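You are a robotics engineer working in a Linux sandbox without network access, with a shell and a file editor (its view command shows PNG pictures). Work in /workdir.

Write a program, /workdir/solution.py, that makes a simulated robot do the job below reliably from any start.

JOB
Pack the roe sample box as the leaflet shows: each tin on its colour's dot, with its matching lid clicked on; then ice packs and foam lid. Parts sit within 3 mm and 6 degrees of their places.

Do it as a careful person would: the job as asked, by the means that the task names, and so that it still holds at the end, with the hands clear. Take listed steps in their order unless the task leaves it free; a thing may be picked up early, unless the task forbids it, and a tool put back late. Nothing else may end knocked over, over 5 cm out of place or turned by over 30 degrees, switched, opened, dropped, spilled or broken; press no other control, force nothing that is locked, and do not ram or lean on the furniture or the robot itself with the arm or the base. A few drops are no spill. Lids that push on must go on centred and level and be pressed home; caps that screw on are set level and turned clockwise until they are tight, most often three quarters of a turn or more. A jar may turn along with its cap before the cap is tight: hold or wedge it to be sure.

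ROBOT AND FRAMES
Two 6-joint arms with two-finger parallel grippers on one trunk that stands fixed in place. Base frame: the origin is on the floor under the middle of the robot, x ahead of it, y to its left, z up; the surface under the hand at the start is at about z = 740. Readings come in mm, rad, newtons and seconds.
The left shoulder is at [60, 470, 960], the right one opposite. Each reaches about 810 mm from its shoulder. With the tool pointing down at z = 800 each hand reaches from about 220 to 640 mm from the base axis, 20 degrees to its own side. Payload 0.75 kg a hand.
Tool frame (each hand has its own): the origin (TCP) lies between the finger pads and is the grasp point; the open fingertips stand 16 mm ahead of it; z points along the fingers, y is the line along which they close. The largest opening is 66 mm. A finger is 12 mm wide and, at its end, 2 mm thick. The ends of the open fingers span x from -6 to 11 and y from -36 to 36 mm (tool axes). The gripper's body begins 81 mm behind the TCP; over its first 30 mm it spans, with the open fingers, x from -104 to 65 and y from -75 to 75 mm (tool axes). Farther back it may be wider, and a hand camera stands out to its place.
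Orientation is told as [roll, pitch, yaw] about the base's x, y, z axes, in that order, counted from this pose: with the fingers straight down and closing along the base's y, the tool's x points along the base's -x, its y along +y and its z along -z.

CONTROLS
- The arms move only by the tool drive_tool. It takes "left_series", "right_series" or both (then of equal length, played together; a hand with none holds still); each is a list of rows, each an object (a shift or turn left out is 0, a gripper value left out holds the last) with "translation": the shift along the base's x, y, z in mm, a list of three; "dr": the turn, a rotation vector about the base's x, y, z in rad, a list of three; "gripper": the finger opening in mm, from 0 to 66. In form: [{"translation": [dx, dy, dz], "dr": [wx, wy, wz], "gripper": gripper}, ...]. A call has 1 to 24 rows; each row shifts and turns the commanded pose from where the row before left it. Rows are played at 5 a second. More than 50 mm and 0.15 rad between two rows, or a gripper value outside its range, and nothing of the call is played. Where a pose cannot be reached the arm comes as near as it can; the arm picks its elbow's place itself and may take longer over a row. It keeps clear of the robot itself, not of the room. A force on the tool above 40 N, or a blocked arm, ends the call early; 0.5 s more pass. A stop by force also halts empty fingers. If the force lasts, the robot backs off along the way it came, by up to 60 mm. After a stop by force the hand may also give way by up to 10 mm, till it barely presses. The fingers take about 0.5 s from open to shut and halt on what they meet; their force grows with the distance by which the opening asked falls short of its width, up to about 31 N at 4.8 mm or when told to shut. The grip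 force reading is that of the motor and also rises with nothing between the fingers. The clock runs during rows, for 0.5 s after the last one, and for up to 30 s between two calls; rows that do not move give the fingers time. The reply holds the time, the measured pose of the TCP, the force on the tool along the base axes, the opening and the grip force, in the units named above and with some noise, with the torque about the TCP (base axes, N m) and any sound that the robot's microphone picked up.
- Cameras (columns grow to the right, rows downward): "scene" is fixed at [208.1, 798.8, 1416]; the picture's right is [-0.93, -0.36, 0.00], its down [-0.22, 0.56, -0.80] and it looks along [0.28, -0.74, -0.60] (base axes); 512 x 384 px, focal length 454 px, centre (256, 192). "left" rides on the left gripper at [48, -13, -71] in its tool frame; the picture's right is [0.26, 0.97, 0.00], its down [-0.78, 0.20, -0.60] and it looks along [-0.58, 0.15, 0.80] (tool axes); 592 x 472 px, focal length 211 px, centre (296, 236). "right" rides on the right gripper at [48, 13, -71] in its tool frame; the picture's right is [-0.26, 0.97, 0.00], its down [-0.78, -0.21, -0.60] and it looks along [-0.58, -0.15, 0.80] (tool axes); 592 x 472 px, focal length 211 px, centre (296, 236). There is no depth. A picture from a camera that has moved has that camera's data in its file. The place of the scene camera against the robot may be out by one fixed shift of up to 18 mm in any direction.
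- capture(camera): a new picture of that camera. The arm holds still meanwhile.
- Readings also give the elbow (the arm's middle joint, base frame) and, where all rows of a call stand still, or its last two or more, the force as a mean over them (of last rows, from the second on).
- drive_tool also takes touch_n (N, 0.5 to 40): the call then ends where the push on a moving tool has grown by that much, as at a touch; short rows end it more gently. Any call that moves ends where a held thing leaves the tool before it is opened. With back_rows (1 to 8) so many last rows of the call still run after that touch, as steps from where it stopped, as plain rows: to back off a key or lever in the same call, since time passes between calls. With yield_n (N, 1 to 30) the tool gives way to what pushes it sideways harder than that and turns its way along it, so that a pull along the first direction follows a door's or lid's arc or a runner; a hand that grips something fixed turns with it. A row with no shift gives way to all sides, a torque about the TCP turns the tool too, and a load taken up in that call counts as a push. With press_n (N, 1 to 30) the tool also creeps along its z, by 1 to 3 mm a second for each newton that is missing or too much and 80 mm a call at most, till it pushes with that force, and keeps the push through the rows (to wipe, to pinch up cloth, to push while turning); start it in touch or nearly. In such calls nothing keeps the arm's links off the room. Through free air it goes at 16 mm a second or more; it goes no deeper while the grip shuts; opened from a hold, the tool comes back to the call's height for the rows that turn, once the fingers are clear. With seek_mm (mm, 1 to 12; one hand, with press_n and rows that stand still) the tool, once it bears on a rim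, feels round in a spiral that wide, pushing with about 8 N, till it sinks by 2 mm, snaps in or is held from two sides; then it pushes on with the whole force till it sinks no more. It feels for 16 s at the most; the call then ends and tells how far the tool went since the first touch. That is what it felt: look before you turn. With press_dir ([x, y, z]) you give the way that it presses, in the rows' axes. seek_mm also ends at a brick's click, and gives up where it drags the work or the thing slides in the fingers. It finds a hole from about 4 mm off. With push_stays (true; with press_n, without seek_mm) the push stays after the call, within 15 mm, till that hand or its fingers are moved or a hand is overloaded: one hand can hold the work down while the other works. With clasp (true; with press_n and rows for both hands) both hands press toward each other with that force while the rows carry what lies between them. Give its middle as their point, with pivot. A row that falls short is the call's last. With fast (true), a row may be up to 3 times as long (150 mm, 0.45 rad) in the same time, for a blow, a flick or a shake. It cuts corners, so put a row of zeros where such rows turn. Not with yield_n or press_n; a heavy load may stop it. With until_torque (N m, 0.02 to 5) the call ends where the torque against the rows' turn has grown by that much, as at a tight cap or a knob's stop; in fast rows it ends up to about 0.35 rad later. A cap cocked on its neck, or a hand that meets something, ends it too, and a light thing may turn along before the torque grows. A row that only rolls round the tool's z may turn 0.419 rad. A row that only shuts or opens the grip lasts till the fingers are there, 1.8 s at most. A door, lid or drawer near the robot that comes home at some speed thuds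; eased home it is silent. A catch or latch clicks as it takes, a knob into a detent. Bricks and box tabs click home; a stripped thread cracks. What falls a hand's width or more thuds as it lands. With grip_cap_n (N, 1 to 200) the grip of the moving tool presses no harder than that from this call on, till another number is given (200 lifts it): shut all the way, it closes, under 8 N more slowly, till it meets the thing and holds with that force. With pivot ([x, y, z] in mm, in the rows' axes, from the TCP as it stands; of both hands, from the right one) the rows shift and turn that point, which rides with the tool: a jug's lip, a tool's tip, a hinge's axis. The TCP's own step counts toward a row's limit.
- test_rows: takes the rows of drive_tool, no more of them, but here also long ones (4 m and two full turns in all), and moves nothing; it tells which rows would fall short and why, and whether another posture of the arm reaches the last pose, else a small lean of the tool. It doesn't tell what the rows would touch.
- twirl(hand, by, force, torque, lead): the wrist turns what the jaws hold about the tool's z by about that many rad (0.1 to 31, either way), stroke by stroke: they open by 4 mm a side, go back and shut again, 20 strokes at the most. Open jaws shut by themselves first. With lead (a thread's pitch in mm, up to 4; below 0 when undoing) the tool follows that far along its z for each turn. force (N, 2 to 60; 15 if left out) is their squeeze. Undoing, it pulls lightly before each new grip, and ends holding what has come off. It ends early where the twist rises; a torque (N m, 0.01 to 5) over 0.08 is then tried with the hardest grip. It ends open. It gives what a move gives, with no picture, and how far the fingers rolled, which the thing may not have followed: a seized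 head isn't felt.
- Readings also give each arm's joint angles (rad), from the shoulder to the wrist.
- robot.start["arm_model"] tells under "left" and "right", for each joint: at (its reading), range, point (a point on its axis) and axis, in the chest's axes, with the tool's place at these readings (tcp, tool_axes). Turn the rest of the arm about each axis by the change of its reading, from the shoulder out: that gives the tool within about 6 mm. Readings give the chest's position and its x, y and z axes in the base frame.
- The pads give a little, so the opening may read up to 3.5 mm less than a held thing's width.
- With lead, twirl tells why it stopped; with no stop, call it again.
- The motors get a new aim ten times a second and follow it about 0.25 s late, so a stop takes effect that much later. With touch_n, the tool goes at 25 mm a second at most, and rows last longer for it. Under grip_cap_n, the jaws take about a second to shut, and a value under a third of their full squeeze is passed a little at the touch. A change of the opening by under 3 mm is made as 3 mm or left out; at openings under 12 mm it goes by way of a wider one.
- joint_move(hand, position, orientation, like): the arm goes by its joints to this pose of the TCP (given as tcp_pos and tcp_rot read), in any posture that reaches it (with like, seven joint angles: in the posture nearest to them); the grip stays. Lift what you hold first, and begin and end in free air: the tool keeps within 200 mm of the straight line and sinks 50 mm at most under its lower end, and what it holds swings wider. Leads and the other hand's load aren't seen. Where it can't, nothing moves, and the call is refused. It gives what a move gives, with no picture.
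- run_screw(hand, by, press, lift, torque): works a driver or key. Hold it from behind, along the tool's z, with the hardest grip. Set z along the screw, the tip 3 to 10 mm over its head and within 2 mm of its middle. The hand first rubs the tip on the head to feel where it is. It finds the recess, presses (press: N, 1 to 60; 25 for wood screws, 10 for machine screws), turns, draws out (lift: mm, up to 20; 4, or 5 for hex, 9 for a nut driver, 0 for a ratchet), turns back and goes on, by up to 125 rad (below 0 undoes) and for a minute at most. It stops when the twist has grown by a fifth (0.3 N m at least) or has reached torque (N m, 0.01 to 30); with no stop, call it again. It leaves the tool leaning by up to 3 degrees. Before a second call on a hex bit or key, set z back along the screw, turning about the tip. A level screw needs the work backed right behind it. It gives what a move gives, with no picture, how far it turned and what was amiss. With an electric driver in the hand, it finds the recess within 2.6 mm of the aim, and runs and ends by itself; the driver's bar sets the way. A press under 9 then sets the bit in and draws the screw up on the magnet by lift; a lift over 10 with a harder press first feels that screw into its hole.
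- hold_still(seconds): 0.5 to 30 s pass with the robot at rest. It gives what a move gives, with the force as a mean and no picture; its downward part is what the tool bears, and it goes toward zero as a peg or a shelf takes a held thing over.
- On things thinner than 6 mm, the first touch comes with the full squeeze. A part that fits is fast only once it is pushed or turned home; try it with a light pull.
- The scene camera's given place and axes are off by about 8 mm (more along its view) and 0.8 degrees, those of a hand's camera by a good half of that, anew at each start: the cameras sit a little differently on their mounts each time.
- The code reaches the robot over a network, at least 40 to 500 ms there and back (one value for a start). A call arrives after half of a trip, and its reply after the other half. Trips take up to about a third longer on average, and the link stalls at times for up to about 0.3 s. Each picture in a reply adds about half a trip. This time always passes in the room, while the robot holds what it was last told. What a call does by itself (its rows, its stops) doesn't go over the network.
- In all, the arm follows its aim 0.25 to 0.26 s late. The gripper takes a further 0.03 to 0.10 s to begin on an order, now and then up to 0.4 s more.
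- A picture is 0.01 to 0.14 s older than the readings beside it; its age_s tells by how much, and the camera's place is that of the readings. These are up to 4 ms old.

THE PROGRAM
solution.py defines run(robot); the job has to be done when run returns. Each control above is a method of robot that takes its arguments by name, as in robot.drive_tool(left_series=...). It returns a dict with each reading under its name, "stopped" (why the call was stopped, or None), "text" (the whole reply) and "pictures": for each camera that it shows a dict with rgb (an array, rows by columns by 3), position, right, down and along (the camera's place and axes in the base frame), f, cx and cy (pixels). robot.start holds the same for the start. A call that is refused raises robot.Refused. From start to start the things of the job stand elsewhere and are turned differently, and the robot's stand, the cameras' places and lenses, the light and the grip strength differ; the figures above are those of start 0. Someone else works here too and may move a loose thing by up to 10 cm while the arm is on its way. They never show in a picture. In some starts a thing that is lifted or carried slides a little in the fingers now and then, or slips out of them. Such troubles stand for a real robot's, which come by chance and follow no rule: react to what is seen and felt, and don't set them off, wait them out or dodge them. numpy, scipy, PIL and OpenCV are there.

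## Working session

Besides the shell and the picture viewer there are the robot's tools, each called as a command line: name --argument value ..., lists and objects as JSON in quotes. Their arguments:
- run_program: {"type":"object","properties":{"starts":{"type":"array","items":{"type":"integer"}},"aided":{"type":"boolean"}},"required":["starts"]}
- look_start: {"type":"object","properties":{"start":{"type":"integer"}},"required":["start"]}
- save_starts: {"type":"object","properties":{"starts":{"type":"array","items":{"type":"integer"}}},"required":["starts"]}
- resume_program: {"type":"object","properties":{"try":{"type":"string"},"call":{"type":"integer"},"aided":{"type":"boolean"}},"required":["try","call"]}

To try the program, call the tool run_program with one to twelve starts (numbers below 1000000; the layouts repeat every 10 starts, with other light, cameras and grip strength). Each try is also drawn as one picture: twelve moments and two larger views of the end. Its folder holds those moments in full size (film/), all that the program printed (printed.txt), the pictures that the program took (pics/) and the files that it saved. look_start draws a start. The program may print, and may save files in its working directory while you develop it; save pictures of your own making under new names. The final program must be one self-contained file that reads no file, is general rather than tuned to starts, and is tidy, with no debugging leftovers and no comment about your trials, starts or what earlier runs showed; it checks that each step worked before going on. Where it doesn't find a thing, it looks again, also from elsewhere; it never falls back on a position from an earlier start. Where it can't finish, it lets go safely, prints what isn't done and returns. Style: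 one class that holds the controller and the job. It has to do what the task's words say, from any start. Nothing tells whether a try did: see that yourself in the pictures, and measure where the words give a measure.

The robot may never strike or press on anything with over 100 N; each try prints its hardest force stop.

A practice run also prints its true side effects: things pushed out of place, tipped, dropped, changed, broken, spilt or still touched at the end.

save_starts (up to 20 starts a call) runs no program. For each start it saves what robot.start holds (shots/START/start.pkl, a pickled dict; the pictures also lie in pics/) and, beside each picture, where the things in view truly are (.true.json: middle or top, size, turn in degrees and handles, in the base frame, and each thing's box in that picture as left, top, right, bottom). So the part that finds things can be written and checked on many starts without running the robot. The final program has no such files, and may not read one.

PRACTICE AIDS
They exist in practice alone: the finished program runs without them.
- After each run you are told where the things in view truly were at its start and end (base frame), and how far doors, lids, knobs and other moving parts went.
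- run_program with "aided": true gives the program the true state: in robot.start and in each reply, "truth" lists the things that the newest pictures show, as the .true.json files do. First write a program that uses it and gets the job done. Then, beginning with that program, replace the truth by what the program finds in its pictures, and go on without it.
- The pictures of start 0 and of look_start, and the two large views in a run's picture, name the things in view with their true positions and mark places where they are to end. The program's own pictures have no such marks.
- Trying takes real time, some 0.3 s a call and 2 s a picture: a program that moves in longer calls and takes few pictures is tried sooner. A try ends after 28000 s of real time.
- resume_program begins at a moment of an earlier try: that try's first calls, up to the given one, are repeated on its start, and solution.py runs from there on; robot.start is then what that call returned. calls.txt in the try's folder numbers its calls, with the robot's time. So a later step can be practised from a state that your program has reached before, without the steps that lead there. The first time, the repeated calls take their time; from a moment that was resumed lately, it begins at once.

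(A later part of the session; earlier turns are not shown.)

View /workdir/v/b.png

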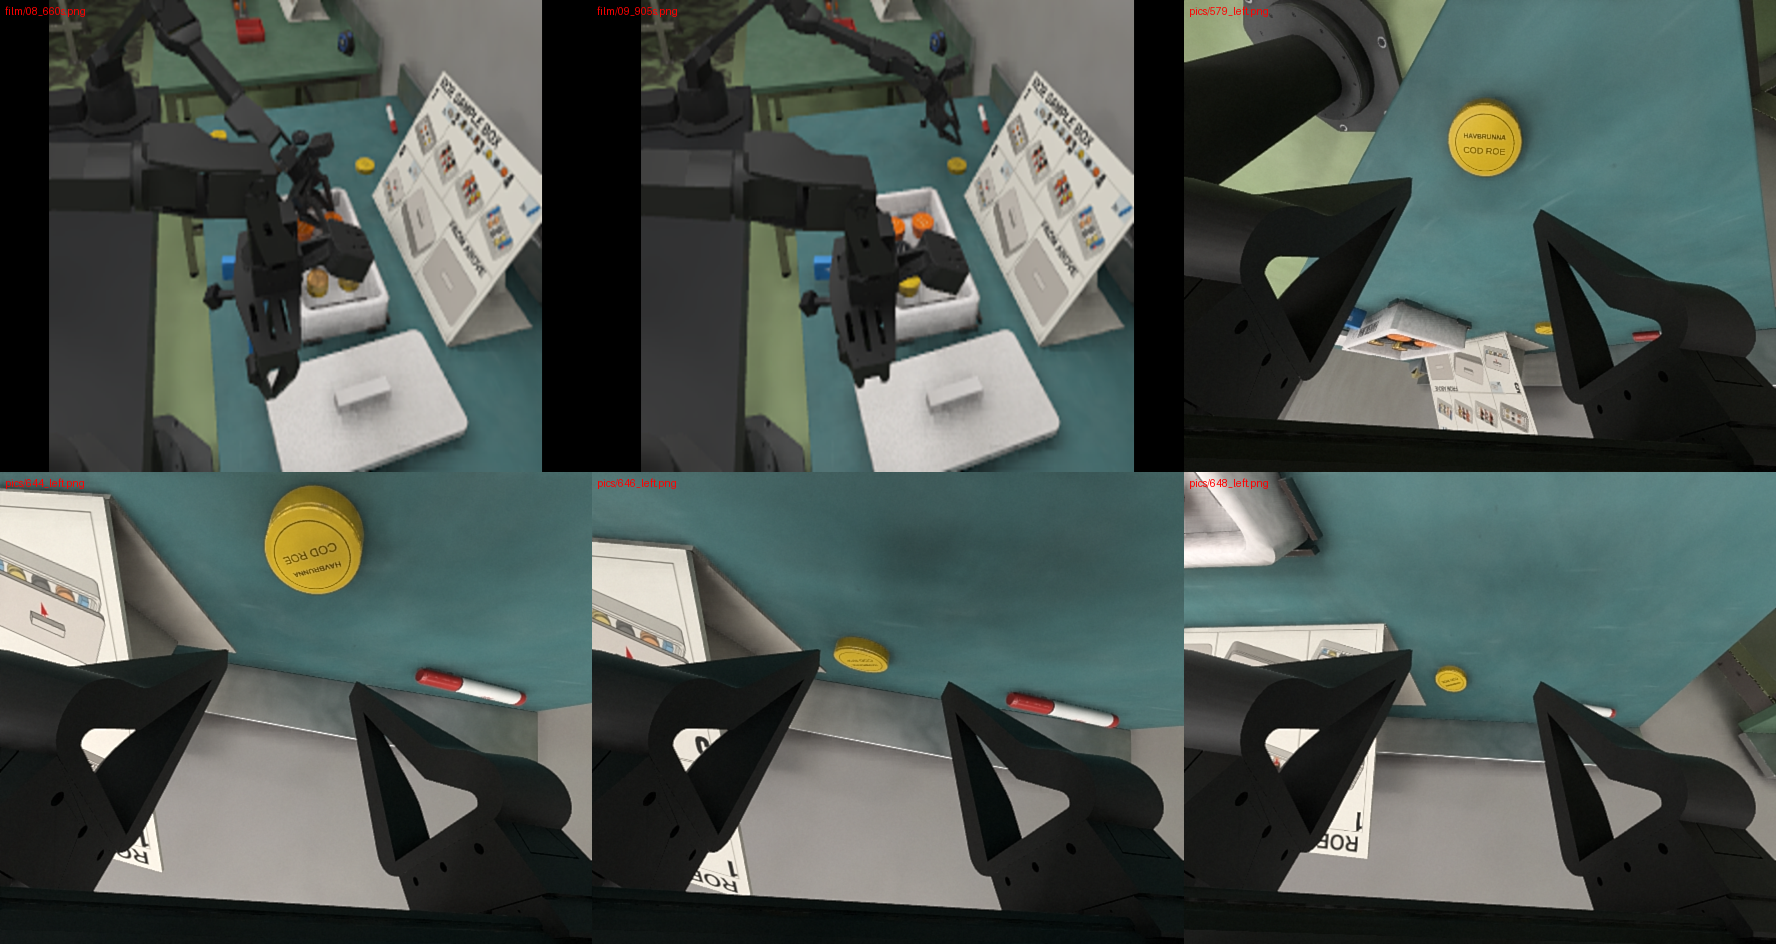

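```bash
cd /workdir && sed -n 1,480p solution.py
```

```text
"""Pack the roe sample box: tins, their lids, the ice packs, the foam lid.

Lengths are in mm, angles in rad. A pose is a 4 x 4 matrix. A thing's own frame
stands in the middle of its underside, with x along its length.
"""
from collections import Counter
from contextlib import suppress
from itertools import product
from types import SimpleNamespace as Record

import cv2
import numpy as np
from scipy.spatial.transform import Rotation

HANDS = ("left", "right")
UPPER_ARM, FOREARM, HAND_LENGTH = np.array([60.0, 0.0, 300.0]), 300.0, 199.7
TOOL_DOWN = np.diag([-1.0, 1.0, -1.0, 1.0])
FLANGE = np.array([[0.0, 0.0, 1.0], [0.0, 1.0, 0.0], [-1.0, 0.0, 0.0]])
TIP = 16.0                      # the fingertips stand this far ahead of the TCP
WIDE = 66.0                     # largest opening
SLACK = np.array([2.0, 11.0, 6.5, 1.5, 3.0, 2.0]) * 1e-3    # by which friction keeps each joint behind its aim
STIFFNESS = np.array([43.0, 265.0, 227.0, 11.0, 37.0, 10.0])  # of the joints, N m per rad
JOINT_LOW, JOINT_HIGH = np.array([[-2.0, -1.0, 0.5, -1.9, 0.22, -2.7], [2.0, 1.18, 2.85, 1.9, 2.05, 2.7]])

# The table's level defines the height in the world frame; the arms are calibrated to it.
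TABLE = 740.0
FLAT = "pack lying flat"        # a fallen ice pack is sought and taken as a kind of its own
# Half length, half width and height.
SIZE = {"tin": (23.0, 23.0, 34.0), "lid": (26.5, 26.5, 12.0), "pack": (60.0, 10.0, 40.0), FLAT: (60.0, 20.0, 20.0),
        "cover": (163.0, 93.0, 22.0), "box": (163.0, 93.0, 62.0)}
ROUND, PACKS, COLOURS = ("tin", "lid"), ("pack", FLAT), ("orange", "black", "yellow")
NAMES = {"tin": "tin", "lid": "tin lid", "pack": "ice pack", "cover": "foam lid"}
MARK = {"tin": 21.5, "lid": 21.15}  # radius of the sharpest ring on top: a tin's mouth, a lid's print
UNDERSIDE = {"tin": 21.5, "lid": 23.3}  # the same below: a tin's base, a lid's mouth
LABEL = (3.0, 21.8)             # heights of the edges of a tin's label
BOX_WALL, BOX_FLOOR, BOX_DECK, BOX_ROUNDING = 16.0, 14.0, 26.0, 6.0
BLOCK_ROUNDING = 1.1            # of the edges of ice packs and foam lid
POCKETS = [(x, y) for x in (-70.0, 0.0, 70.0) for y in (-35.0, 35.0)]
POCKET_RADIUS, DOT_RADIUS = 23.7, 15.7
SLOTS, SLOT_SIZE = (-122.0, 122.0), (10.8, 60.8)
HANDLE = (50.0, 13.0, 44.0)     # of the foam lid ("cover")
PLUG = 7.0                      # of the foam lid, below its plate
# Height of the fingertips on a thing, its width there, and the opening to take it with.
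GRASP = {"tin": (22.0, 46.0, WIDE), "lid": (5.0, 53.0, WIDE), "pack": (31.0, 20.0, 44.0), FLAT: (7.0, 40.0, 62.0),
         "cover": (30.0, 25.0, 56.0)}
FULL_GRIP, FOAM_GRIP = 200, 9   # limits of the grip in N
# Where a fingertip bears on a thing to draw it toward its -x, so that it neither swerves nor tips.
DRAW = {"tin": (20.0, 0.0, 34.0), "lid": (0.0, 0.0, 12.0), "pack": (-38.0, 0.0, 40.0), FLAT: (-38.0, 0.0, 20.0),
        "cover": (-120.0, 0.0, 22.0)}
# Height of a thing's seat in the box, how deep it sinks into it, and by how much the fingers open there.
SEAT = {"tin": (14.0, 12.0, 10.0), "lid": (38.0, 10.7, 7.0), "pack": (14.0, 12.0, 5.0), "cover": (62.0 - PLUG, PLUG, 30.0)}
# How far a dropped thing tends to stray and to spin, and how much it may lean.
STRAY = {"tin": (120, 0, np.pi), "lid": (120, 0, np.pi), "pack": (90, 0.6, 1.0), FLAT: (90, 0.8, 1.0), "cover": (70, 0.25, 0.45)}
# Searches for a dropped thing: the camera's height, the least merit of a find, and whether the whole table is scoured first.
SEARCHES = ((260, 150, False), (330, 90, False), (260, 90, True), (210, 60, False))
OVERTURNED = ((90, 5), (110, 5), (135, 0), (160, 0), (180, 0))  # holds on a fallen tin or lid: lean in degrees, slide
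RETRY_SHIFTS = [(0, 0), (-1.5, 0), (1.5, 0)]   # of the aim at a seat; along the camera's view, where sight is least sure
CLEAR = TABLE + 92.0            # what is moved about stays above this level
RELAY_COST = 12.0               # of setting a thing down for a new grip, against the costs of poses; a second time, double
PATIENCE = 24                   # goes at taking, placing or checking, for one step
LEAFLET_SLOPE, LEAFLET_HEIGHT = 2.5, 260.0

# Grid of the views from above.
CELL, GRID_X, GRID_Y = 2.5, (170.0, 900.0), (-900.0, 700.0)


def turn(axis, angle):
    return Rotation.from_rotvec(np.eye(3)["xyz".index(axis)] * angle).as_matrix()


def pose(position=(0, 0, 0), rotation=np.eye(3)):
    matrix = np.eye(4)
    matrix[:3, :3], matrix[:3, 3] = rotation, position
    return matrix


def inverse(matrix):
    return pose(-matrix[:3, :3].T @ matrix[:3, 3], matrix[:3, :3].T)


def carry(matrix, points):
    return np.asarray(points, float) @ matrix[:3, :3].T + matrix[:3, 3]


def nudge(matrix, step):
    """The pose shifted by step[:3] and turned about its own origin by step[3:] (world axes)."""
    return pose(matrix[:3, 3] + step[:3], Rotation.from_rotvec(step[3:]).as_matrix() @ matrix[:3, :3])


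def between(start, end):
    """The step that nudges start to end."""
    return np.r_[end[:3, 3] - start[:3, 3], Rotation.from_matrix(end[:3, :3] @ start[:3, :3].T).as_rotvec()]


def play_about(place, pivot, sizes):
    """The covariance of a nudge to a pose that may shift along its own axes, and turn about them at a pivot."""
    effect = np.kron(np.eye(2), place[:3, :3])
    effect[:3, 3:] = np.cross(place[:3, :3].T, place[:3, 3] - pivot).T
    return effect * np.square(sizes) @ effect.T


def heading(matrix):
    return np.arctan2(matrix[1, 0], matrix[0, 0])


def lean(matrix):
    return np.arccos(np.clip(matrix[2, 2], -1, 1))


def distance(one, other):
    return np.linalg.norm(one[:2, 3] - other[:2, 3])


def upright(matrix, height):
    return pose([*matrix[:2, 3], height], turn("z", heading(matrix)))


def raised(matrix, height):
    return pose([0, 0, height]) @ matrix


def pointing(tip, bearing, tilt, side=0.0):
    """The tool with its fingertips at a point, leaning from straight down toward a bearing."""
    axes = turn("z", bearing) @ turn("x", side) @ turn("y", -tilt) @ TOOL_DOWN[:3, :3]
    return pose(np.asarray(tip, float) - TIP * axes[:, 2], axes)


def wrap(angle, period=2 * np.pi):
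    return (angle + period / 2) % period - period / 2


def ring(x, y, z, radius, count=48, thin=False):
    """Points on a level circle, each with its tangent and whether it is a thin line or an edge (seven columns)."""
    a = np.arange(count) * 2 * np.pi / count
    return np.c_[x + radius * np.cos(a), y + radius * np.sin(a), z + 0 * a, -np.sin(a), np.cos(a), 0 * a, thin + 0 * a]


def line(start, end, count, inset=0.0, way=1):
    """Points on a straight edge, in the same form."""
    start, end = np.array(start, float), np.array(end, float)
    length = np.linalg.norm(end - start)
    along = np.linspace(inset, length - inset, count)[:, None] / length
    return np.c_[start + along * (end - start), np.tile([*(way * (end - start) / length), 0], (count, 1))]


def corners(a, b, z):
    return np.array([[a, b, z], [-a, b, z], [-a, -b, z], [a, -b, z]], float)


FLIP = pose([0, 0, SIZE["tin"][2]], turn("x", np.pi))   # turns a tin over where it is
PLINTH = (pose([-20, 0, TABLE]), 200, 700, 145, 0)      # the robot's own platform, as an obstacle


class Packer:
    """The controller and the job."""

    def __init__(self, robot):
        self.robot, start = robot, robot.start
        self.shoulder = {hand: np.add(start["chest position"], start["arm_model"][hand]["point"][1]) for hand in HANDS}
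        self.read, self.opening, self.snaps = {}, {}, 0
        self.keep_readings(start)
        self.given_mount = {hand: inverse(self.read[hand]) @ self.camera_pose(start["pictures"][hand]) for hand in HANDS}
        self.mount = dict(self.given_mount)
        self.balance = {hand: np.ones(3, np.float32) for hand in HANDS}
        self.slack = {hand: np.zeros(6) for hand in HANDS}
        x, y = np.meshgrid(np.arange(*GRID_X, CELL), np.arange(*GRID_Y, CELL), indexing="ij")
        self.grid = np.dstack([x, y, 0 * x])
        self.bare, self.pale, self.leaflet = np.zeros(x.shape, bool), np.zeros(x.shape, bool), 0 * x
        self.things, self.steps, self.held, self.lost = [], [], None, None
        self.parked, self.relay_cost = set(), RELAY_COST
        self.start_calibration()

    # ------------------------------------------------------------------ the arms' geometry

    def links(self, hand, joints):
        """Origin and axes of each link, from the trunk to the tool."""
        point, axes = self.shoulder[hand], np.eye(3)
        frames = [(point, axes)]
        for k, (axis, angle) in enumerate(zip("zyyxyx", joints - np.array([0, 0, np.pi / 2, 0, 0, 0]))):
            if k == 2:
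                point = point + axes @ UPPER_ARM
            elif k == 3:
                point = point + FOREARM * axes[:, 0]
            axes = axes @ turn(axis, angle)
            frames.append((point, axes))
        return frames

    def forward(self, hand, joints):
        point, axes = self.links(hand, joints)[-1]
        return pose(point + HAND_LENGTH * axes[:, 0], axes @ FLANGE)

    def joints_for(self, hand, tool):
        """Joint angles, elbow up, for one tool pose or a stack of them."""
        wrist = tool[..., :3, 3] - HAND_LENGTH * tool[..., :3, 2] - self.shoulder[hand]
        upper, kink = np.linalg.norm(UPPER_ARM), np.arctan2(UPPER_ARM[0], UPPER_ARM[2])
        waist = np.arctan2(wrist[..., 1], wrist[..., 0])
        bend = np.arccos(np.clip(((wrist ** 2).sum(-1) - upper ** 2 - FOREARM ** 2) / (2 * upper * FOREARM), -1, 1))
        lift = (np.arctan2(np.hypot(wrist[..., 0], wrist[..., 1]), wrist[..., 2])
                - np.arctan2(FOREARM * np.sin(bend), upper + FOREARM * np.cos(bend)))
        forearm = Rotation.from_euler("ZY", np.stack([waist, lift + bend - np.pi / 2], -1)).as_matrix()
        m = np.swapaxes(forearm, -1, -2) @ tool[..., :3, :3] @ FLANGE.T
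        return np.stack([waist, lift - kink, bend + kink, np.arctan2(m[..., 1, 0], -m[..., 2, 0]),
                         np.arccos(np.clip(m[..., 0, 0], -1, 1)), np.arctan2(m[..., 0, 1], m[..., 0, 2])], -1)

    # ------------------------------------------------------------------ calibration
    # One Kalman filter holds, for each arm, small errors of its links and joints and a local
    # remainder, and also a shift of the box. They explain how the real poses differ from the readings.

    def start_calibration(self):
        links = np.tile([3.0, 3.0, 3.0, 0.008, 0.008, 0.008], 7)
        joints = np.outer([0.02, 0.02, 0.025, 0.04, 0.04, 0.04], [1.0, 0.15, 0.15]).ravel()
        self.remainder = np.array([0.7, 0.7, 0.7, 0.002, 0.002, 0.002])
        arm = np.r_[links, joints, self.remainder]
        self.part = {hand: slice(k * len(arm), (k + 1) * len(arm)) for k, hand in enumerate(HANDS)}
        self.spread = np.diag(np.r_[arm, arm, 40.0, 40.0, 0.2] ** 2)
        self.errors = np.zeros(len(self.spread))
        self.last_sight = {}

    def sensitivity(self, hand, read, point):
        """How each error of the arm shifts and turns what rides on the tool, at a point."""
        joints = self.joints_for(hand, read)
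        frames = self.links(hand, joints)

        def free(origin, axes):
            return np.block([[axes, np.cross(axes.T, point - origin).T], [np.zeros((3, 3)), axes]])

        columns = [free(*frame) for frame in frames]
        for frame, axis, angle in zip(frames[1:], (5, 4, 4, 3, 4, 3), joints):
            columns.append(np.outer(free(*frame)[:, axis], [1, np.sin(angle), np.cos(angle)]))
        return np.hstack(columns + [free(read[:3, 3], np.eye(3))])

    def true_pose(self, hand, read):
        return nudge(read, self.sensitivity(hand, read, read[:3, 3]) @ self.errors[self.part[hand]])

    def read_pose(self, hand, true):
        read = true
        for _ in range(4):
            read = nudge(read, between(self.true_pose(hand, read), true))
        return read

    def tool(self, hand):
        return self.true_pose(hand, self.read[hand])

    def box_pose(self):
        return nudge(self.box_found, np.r_[self.errors[-3:-1], 0, 0, 0, self.errors[-1]])

    def aim_view(self, view):
        """Give a picture its camera's true pose. The local remainder fades as the hand moves on."""
        if view.hand in self.last_sight:
            step = between(self.last_sight[view.hand], view.read)
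            keep = np.exp(-(np.linalg.norm(step[:3]) + 200 * np.linalg.norm(step[3:])) / 150)
            local = np.arange(self.part[view.hand].stop - 6, self.part[view.hand].stop)
            self.errors[local] *= keep
            self.spread[local] *= keep
            self.spread[:, local] *= keep
            self.spread[local, local] += (1 - keep ** 2) * self.remainder ** 2
        self.last_sight[view.hand] = view.read
        view.camera = self.true_pose(view.hand, view.read) @ self.mount[view.hand]

    def sight(self, view, kind, guess, reaches, start=None, hidden=None):
        """Fit the box, or a thing that stands level, allowing for the doubt about the camera's pose."""
        effect = np.zeros((6, len(self.errors)))
        effect[:, self.part[view.hand]] = -self.sensitivity(view.hand, view.read, guess[:3, 3])
        if kind in ("box", "contents"):
            effect[[0, 1, 5], [-3, -2, -1]] = 1
            own = np.array([0.1, 0.1, 0.1, 0.0007, 0.0007, 0.0007]) * (1 if kind == "box" else 7)
        else:
            own = np.array([30, 30, 1.5 if kind == "tin" else 0.6, 0.006, 0.006, 0.3])
        prior = effect @ self.spread @ effect.T + np.diag(own ** 2)
        fit = self.fit(view, kind, guess, prior, reaches, start, hidden)
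        fit.effect = effect
        return fit

    def learn(self, view, fit):
        """Take a good fit into the calibration; gives the thing's pose under the new one."""
        seen = inverse(view.camera) @ fit.pose
        gain = self.spread @ fit.effect.T @ np.linalg.inv(fit.prior)
        self.errors += gain @ fit.step
        self.spread -= gain @ (fit.prior - fit.spread) @ gain.T
        view.camera = self.true_pose(view.hand, view.read) @ self.mount[view.hand]
        return view.camera @ seen

    # ------------------------------------------------------------------ pictures

    def make_view(self, hand, picture):
        given = self.camera_pose(picture)
        self.read[hand] = given @ inverse(self.given_mount[hand])
        return Record(hand=hand, rgb=picture["rgb"].astype(np.float32) * self.balance[hand], read=self.read[hand],
                      opening=self.opening[hand], f=picture["f"], camera=given, backdrop=None,
                      centre=np.array([picture["cx"], picture["cy"]]) - 0.5)

    @staticmethod
    def camera_pose(picture):
        axes = np.array([picture["right"], picture["down"], picture["along"]]).T
        return pose(picture["position"], Rotation.from_matrix(axes).as_matrix())

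    @staticmethod
    def project(view, points):
        seen = carry(inverse(view.camera), points)
        return seen[..., :2] / np.maximum(seen[..., 2:], 1.0) * view.f + view.centre

    @staticmethod
    def sample(image, pixels, outside=0):
        pixels = np.clip(pixels, -9, 9999).astype(np.float32).reshape(len(pixels), -1, 2)
        return cv2.remap(image, pixels, None, cv2.INTER_LINEAR, borderMode=cv2.BORDER_CONSTANT, borderValue=outside)

    def from_above(self, view, mask, height, outside=0):
        """A mask of the picture, laid on the grid at a height."""
        return self.sample(mask.astype(np.float32), self.project(view, self.grid + [0, 0, height]), outside)

    @staticmethod
    def colours(view):
        """Masks of the table, of blue plastic and of white foam."""
        red, green, blue = cv2.split(cv2.GaussianBlur(view.rgb, (0, 0), 0.7) + 4)
        blues = (blue > 1.27 * green) & (blue > 1.5 * red)
        table = (red < 0.8 * green) & (blue > 0.82 * green) & ~blues
        level = (cv2.blur(green * table, (121, 121)) + 1) / (cv2.blur(table.astype(np.float32), (121, 121)) + 0.011)
        pale = (np.minimum(red, blue) > 0.82 * green) & (green > 0.82 * red) & (green > 1.1 * level)
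        return table & (green > 0.42 * level), blues, pale

    @staticmethod
    def soften(mask):
        return cv2.GaussianBlur(255 * mask.astype(np.float32), (0, 0), 0.8)

    def colour_of(self, view, kind, place, hidden):
        """The colour of a tin's roe, of a lid or of a dot; None if it is hidden or glares.

        Orange turns yellow where red is clipped, so the limit between them moves there.
        """
        height, radius = (0, 10) if kind == "dot" else (SIZE[kind][2], 16)
        points = np.vstack([ring(0, 0, height, share * radius, 24)[:, :3] for share in (0.3, 0.6, 0.8, 1.0)])
        pixels = self.project(view, carry(place, points))
        shown = self.sample(hidden, pixels, 1)[:, 0] == 0
        if shown.sum() < 20:
            return None
        red, green, blue = np.percentile(self.sample(view.rgb, pixels[shown])[:, 0], 30, axis=0) + 4
        if red - blue < 0.29 * red:
            return "black" if red < 130 else None
        limit = 0.42 if kind == "tin" else 0.76 if red > 249 * self.balance[view.hand][0] else 0.64
        return "orange" if green - blue < limit * (red - blue) else "yellow"

    def cover_up(self, view, solids=(), margin=3):
        """Mask of what the fingers and some solids, given as (kind, pose), hide in a picture."""
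        mask = np.zeros(view.rgb.shape[:2], np.uint8)
        tool = view.camera @ inverse(self.mount[view.hand])
        for side in (-1, 1):
            top, tip, end, inner = self.project(view, carry(tool, self.finger(side, view.opening)))
            far = [a + 2000 * (b - a) / np.linalg.norm(b - a) for a, b in ((end, inner), (tip, top))]
            cv2.fillPoly(mask, [np.array([tip, end] + far).round().astype(np.int32)], 1)
        for kind, place in solids:
            a, b, height = SIZE[kind]
            foot = ring(0, 0, 0, a, 24)[:, :3] if kind in ROUND else corners(a, b, 0)
            seen = carry(inverse(view.camera) @ place, np.vstack([foot, foot + [0, 0, height]]))
            front, behind = seen[seen[:, 2] >= 5], seen[seen[:, 2] < 5]
            if len(front):
                share = (front[:, None, 2:] - 5) / (front[:, None, 2:] - behind[None, :, 2:])
                cuts = (front[:, None] + share * (behind[None] - front[:, None])).reshape(-1, 3)
                seen = np.vstack([front, cuts])
                pixels = seen[:, :2] / seen[:, 2:] * view.f + view.centre
                cv2.fillConvexPoly(mask, cv2.convexHull(pixels.round().astype(np.int32)), 1)
        return cv2.dilate(mask, np.ones((2 * margin + 1,) * 2, np.uint8))

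    # ------------------------------------------------------------------ outlines and their fit

    @staticmethod
    def finger(side, opening):
        """Four points on a finger's outline: outer edge, both ends of the tip, inner edge."""
        points = np.array([[13.3, 18.6, -24.0], [4.8, 2.46, 16.0], [-4.8, 0.07, 15.75], [-22.5, 4.87, -34.0]])
        return (points + [0, opening / 2, 0]) * [1, side, 1]

    def outline(self, kind, eye, fine):
        """The edges of a thing that show from a point, in its own frame: its contour, or its sharpest ones."""
        if kind == "fingers":
            edges = []
            for side in (-1, 1):
                top, tip, end, inner = self.finger(side, WIDE)
                edges += [line(top, tip, 20, 3, way=side), line(tip - [0, 2.32 * side, 0], end, 8, 2, way=side),
                          line(end, inner, 20, 3, way=side)]
            return np.vstack(edges)
        if kind == "contents":
            tops = {tuple(step.seat[:2, 3]): step for step in self.steps if step.done and step.kind in ROUND}
            return np.vstack([ring(*carry(step.seat, [0, 0, SIZE[step.kind][2]]), MARK[step.kind], thin=step.kind == "lid")
                              for step in tops.values()])
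        if kind.endswith(" top"):
            edges = self.outline(kind[:-4], eye, fine)
            return edges[edges[:, 2] > SIZE[kind[:-4]][2] - 12.5]
        a, b, height = SIZE[kind]
        if kind in ROUND:
            return self.round_outline(kind, eye, fine)
        if kind in PACKS:
            return self.block_outline(a, b, 0, height, eye, 2, (30, 14, 12))
        if kind == "cover":
            return self.block_outline(a, b, 10, height, eye, 22, (60, 32))
        return self.box_outline(eye)

    @staticmethod
    def round_outline(kind, eye, fine):
        radius, _, height = SIZE[kind]
        top, foot = ring(0, 0, height, radius - 0.3, 72), ring(0, 0, 1.5 if kind == "tin" else 0.3, radius - 0.2, 72)
        facing = (top[:, :2] * (eye[:2] - top[:, :2])).sum(1) > 0
        above = eye[2] > height / 2
        near, far = (top, foot) if above else (foot, top)
        edges = [far[facing]]
        if 0 < eye[2] < height:
            edges.append(near[facing])
        else:
            if fine:
                edges.append(ring(0, 0, height * above, (MARK if above else UNDERSIDE)[kind], 72, kind == "lid" and above))
            if kind == "lid" or not fine:
                edges.append(near[~facing])
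        away = np.hypot(*eye[:2])
        if kind == "tin" and abs(eye[2] - height / 2) < 0.45 * away:
            edges += [ring(0, 0, level, radius, 72)[top[:, :2] @ eye[:2] > 0.4 * radius * away] for level in LABEL]
        for side in (-1, 1) if away > 1.3 * radius else ():
            x, y, _ = (radius - 0.2) * turn("z", np.arctan2(eye[1], eye[0]) + side * np.arccos(radius / away))[:, 0]
            edges.append(line((x, y, 0), (x, y, height), int(height / 4), 2, side))
        return np.vstack(edges)

    @staticmethod
    def block_outline(a, b, low, high, eye, inset, counts):
        """The contour of a block with rounded edges: that of a smaller block, moved outward as the eye sees it."""
        middle, half = np.array([0, 0, (high + low) / 2]), np.array([a, b, (high - low) / 2]) - BLOCK_ROUNDING
        edges = []
        for sides in product((-1, 0, 1), repeat=3):
            along = np.equal(sides, 0)
            if along.sum() == 1 and along.argmax() < len(counts) and (sides * (eye - middle) > half).sum() == 1:
                outward = np.cross(along * 1.0, eye - middle - sides * half)
                way = np.sign(outward @ (sides * half))
                point = middle + sides * half + BLOCK_ROUNDING * way * outward / np.linalg.norm(outward)
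                edges.append(line(point - along * half, point + along * half, counts[along.argmax()], inset, way))
        return np.vstack(edges or [np.zeros((0, 7))])

    def box_outline(self, eye):
        a, b, height = SIZE["box"]

        def through(edges, level):
            share = (level - edges[:, 2:3]) / (eye[2] - edges[:, 2:3])
            return edges[:, :2] + share * (eye[:2] - edges[:, :2])

        inside = []
        for x, y in POCKETS:
            dot = ring(x, y, BOX_FLOOR + 0.7, DOT_RADIUS, 36)
            inside.append(dot[np.hypot(*(through(dot, BOX_DECK) - [x, y]).T) < POCKET_RADIUS - 2])
            inside.append(ring(x, y, BOX_DECK, POCKET_RADIUS))
        for x in SLOTS:
            rim = corners(*SLOT_SIZE, BOX_DECK) + [x, 0, 0]
            inside += [line(rim[k - 1], rim[k], 6 if k % 2 else 24, 3) for k in range(4)]
        inside = np.vstack(inside)
        inside = inside[(abs(through(inside, height)) < [a - BOX_WALL - 2, b - BOX_WALL - 2]).all(1)]
        edges = [inside]
        for axes, half, other in [(turn("z", k * np.pi / 2), *((b, a) if k % 2 else (a, b))) for k in range(4)]:
            for outward, middle in ((1, half - BOX_ROUNDING), (-1, half - BOX_WALL + BOX_ROUNDING)):
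                across, above = outward * (eye @ axes[:, 0] - middle), eye[2] - height + BOX_ROUNDING
                if across < -5:
                    slant = BOX_ROUNDING / np.hypot(across, above)
                    x, z = middle + outward * above * slant, height - BOX_ROUNDING - across * slant
                    edges.append(line(axes @ (x, -other, z), axes @ (x, other, z), int(other / (3 if outward > 0 else 6)), 28))
        return np.vstack(edges)

    def find_edges(self, image, pixels, normals, thin, reach):
        """Offset and strength of the best edge across each point. In a mask, only edges that rise outward."""
        offsets = np.arange(-reach - 2, reach + 2.01, 0.5)
        profile = self.sample(image, pixels[:, None] + offsets[:, None] * normals[:, None])
        slope = profile[:, 4:-2] - profile[:, 2:-4]
        if slope.ndim == 3:
            grey = profile.sum(2) / 2
            sides = grey[:, 3:-3] - np.array([grey[:, :-6], grey[:, 6:]])
            stroke = np.sqrt(np.maximum(sides[0] * sides[1], 0))
            slope = np.where(thin[:, None], stroke, np.linalg.norm(slope, axis=2))
        offsets, inner = offsets[4:-4], slope[:, 1:-1]
        peaks = (inner >= slope[:, :-2]) & (inner > slope[:, 2:])
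        best = np.argmax(np.sqrt(np.maximum(inner, 0)) * peaks * np.exp(-0.5 * (offsets / reach) ** 2), 1)
        rows = np.arange(len(pixels))
        before, peak, after = (slope[rows, best + k] for k in range(3))
        shift = np.clip(0.5 * (before - after) / np.minimum(before - 2 * peak + after, -1e-6), -1, 1)
        return offsets[best] + 0.5 * shift, peak * peaks[rows, best]

    def fit(self, view, kind, guess, prior, reaches, start=None, hidden=None):
        """Fit a thing's outline to a picture's edges, from coarse to fine.
```

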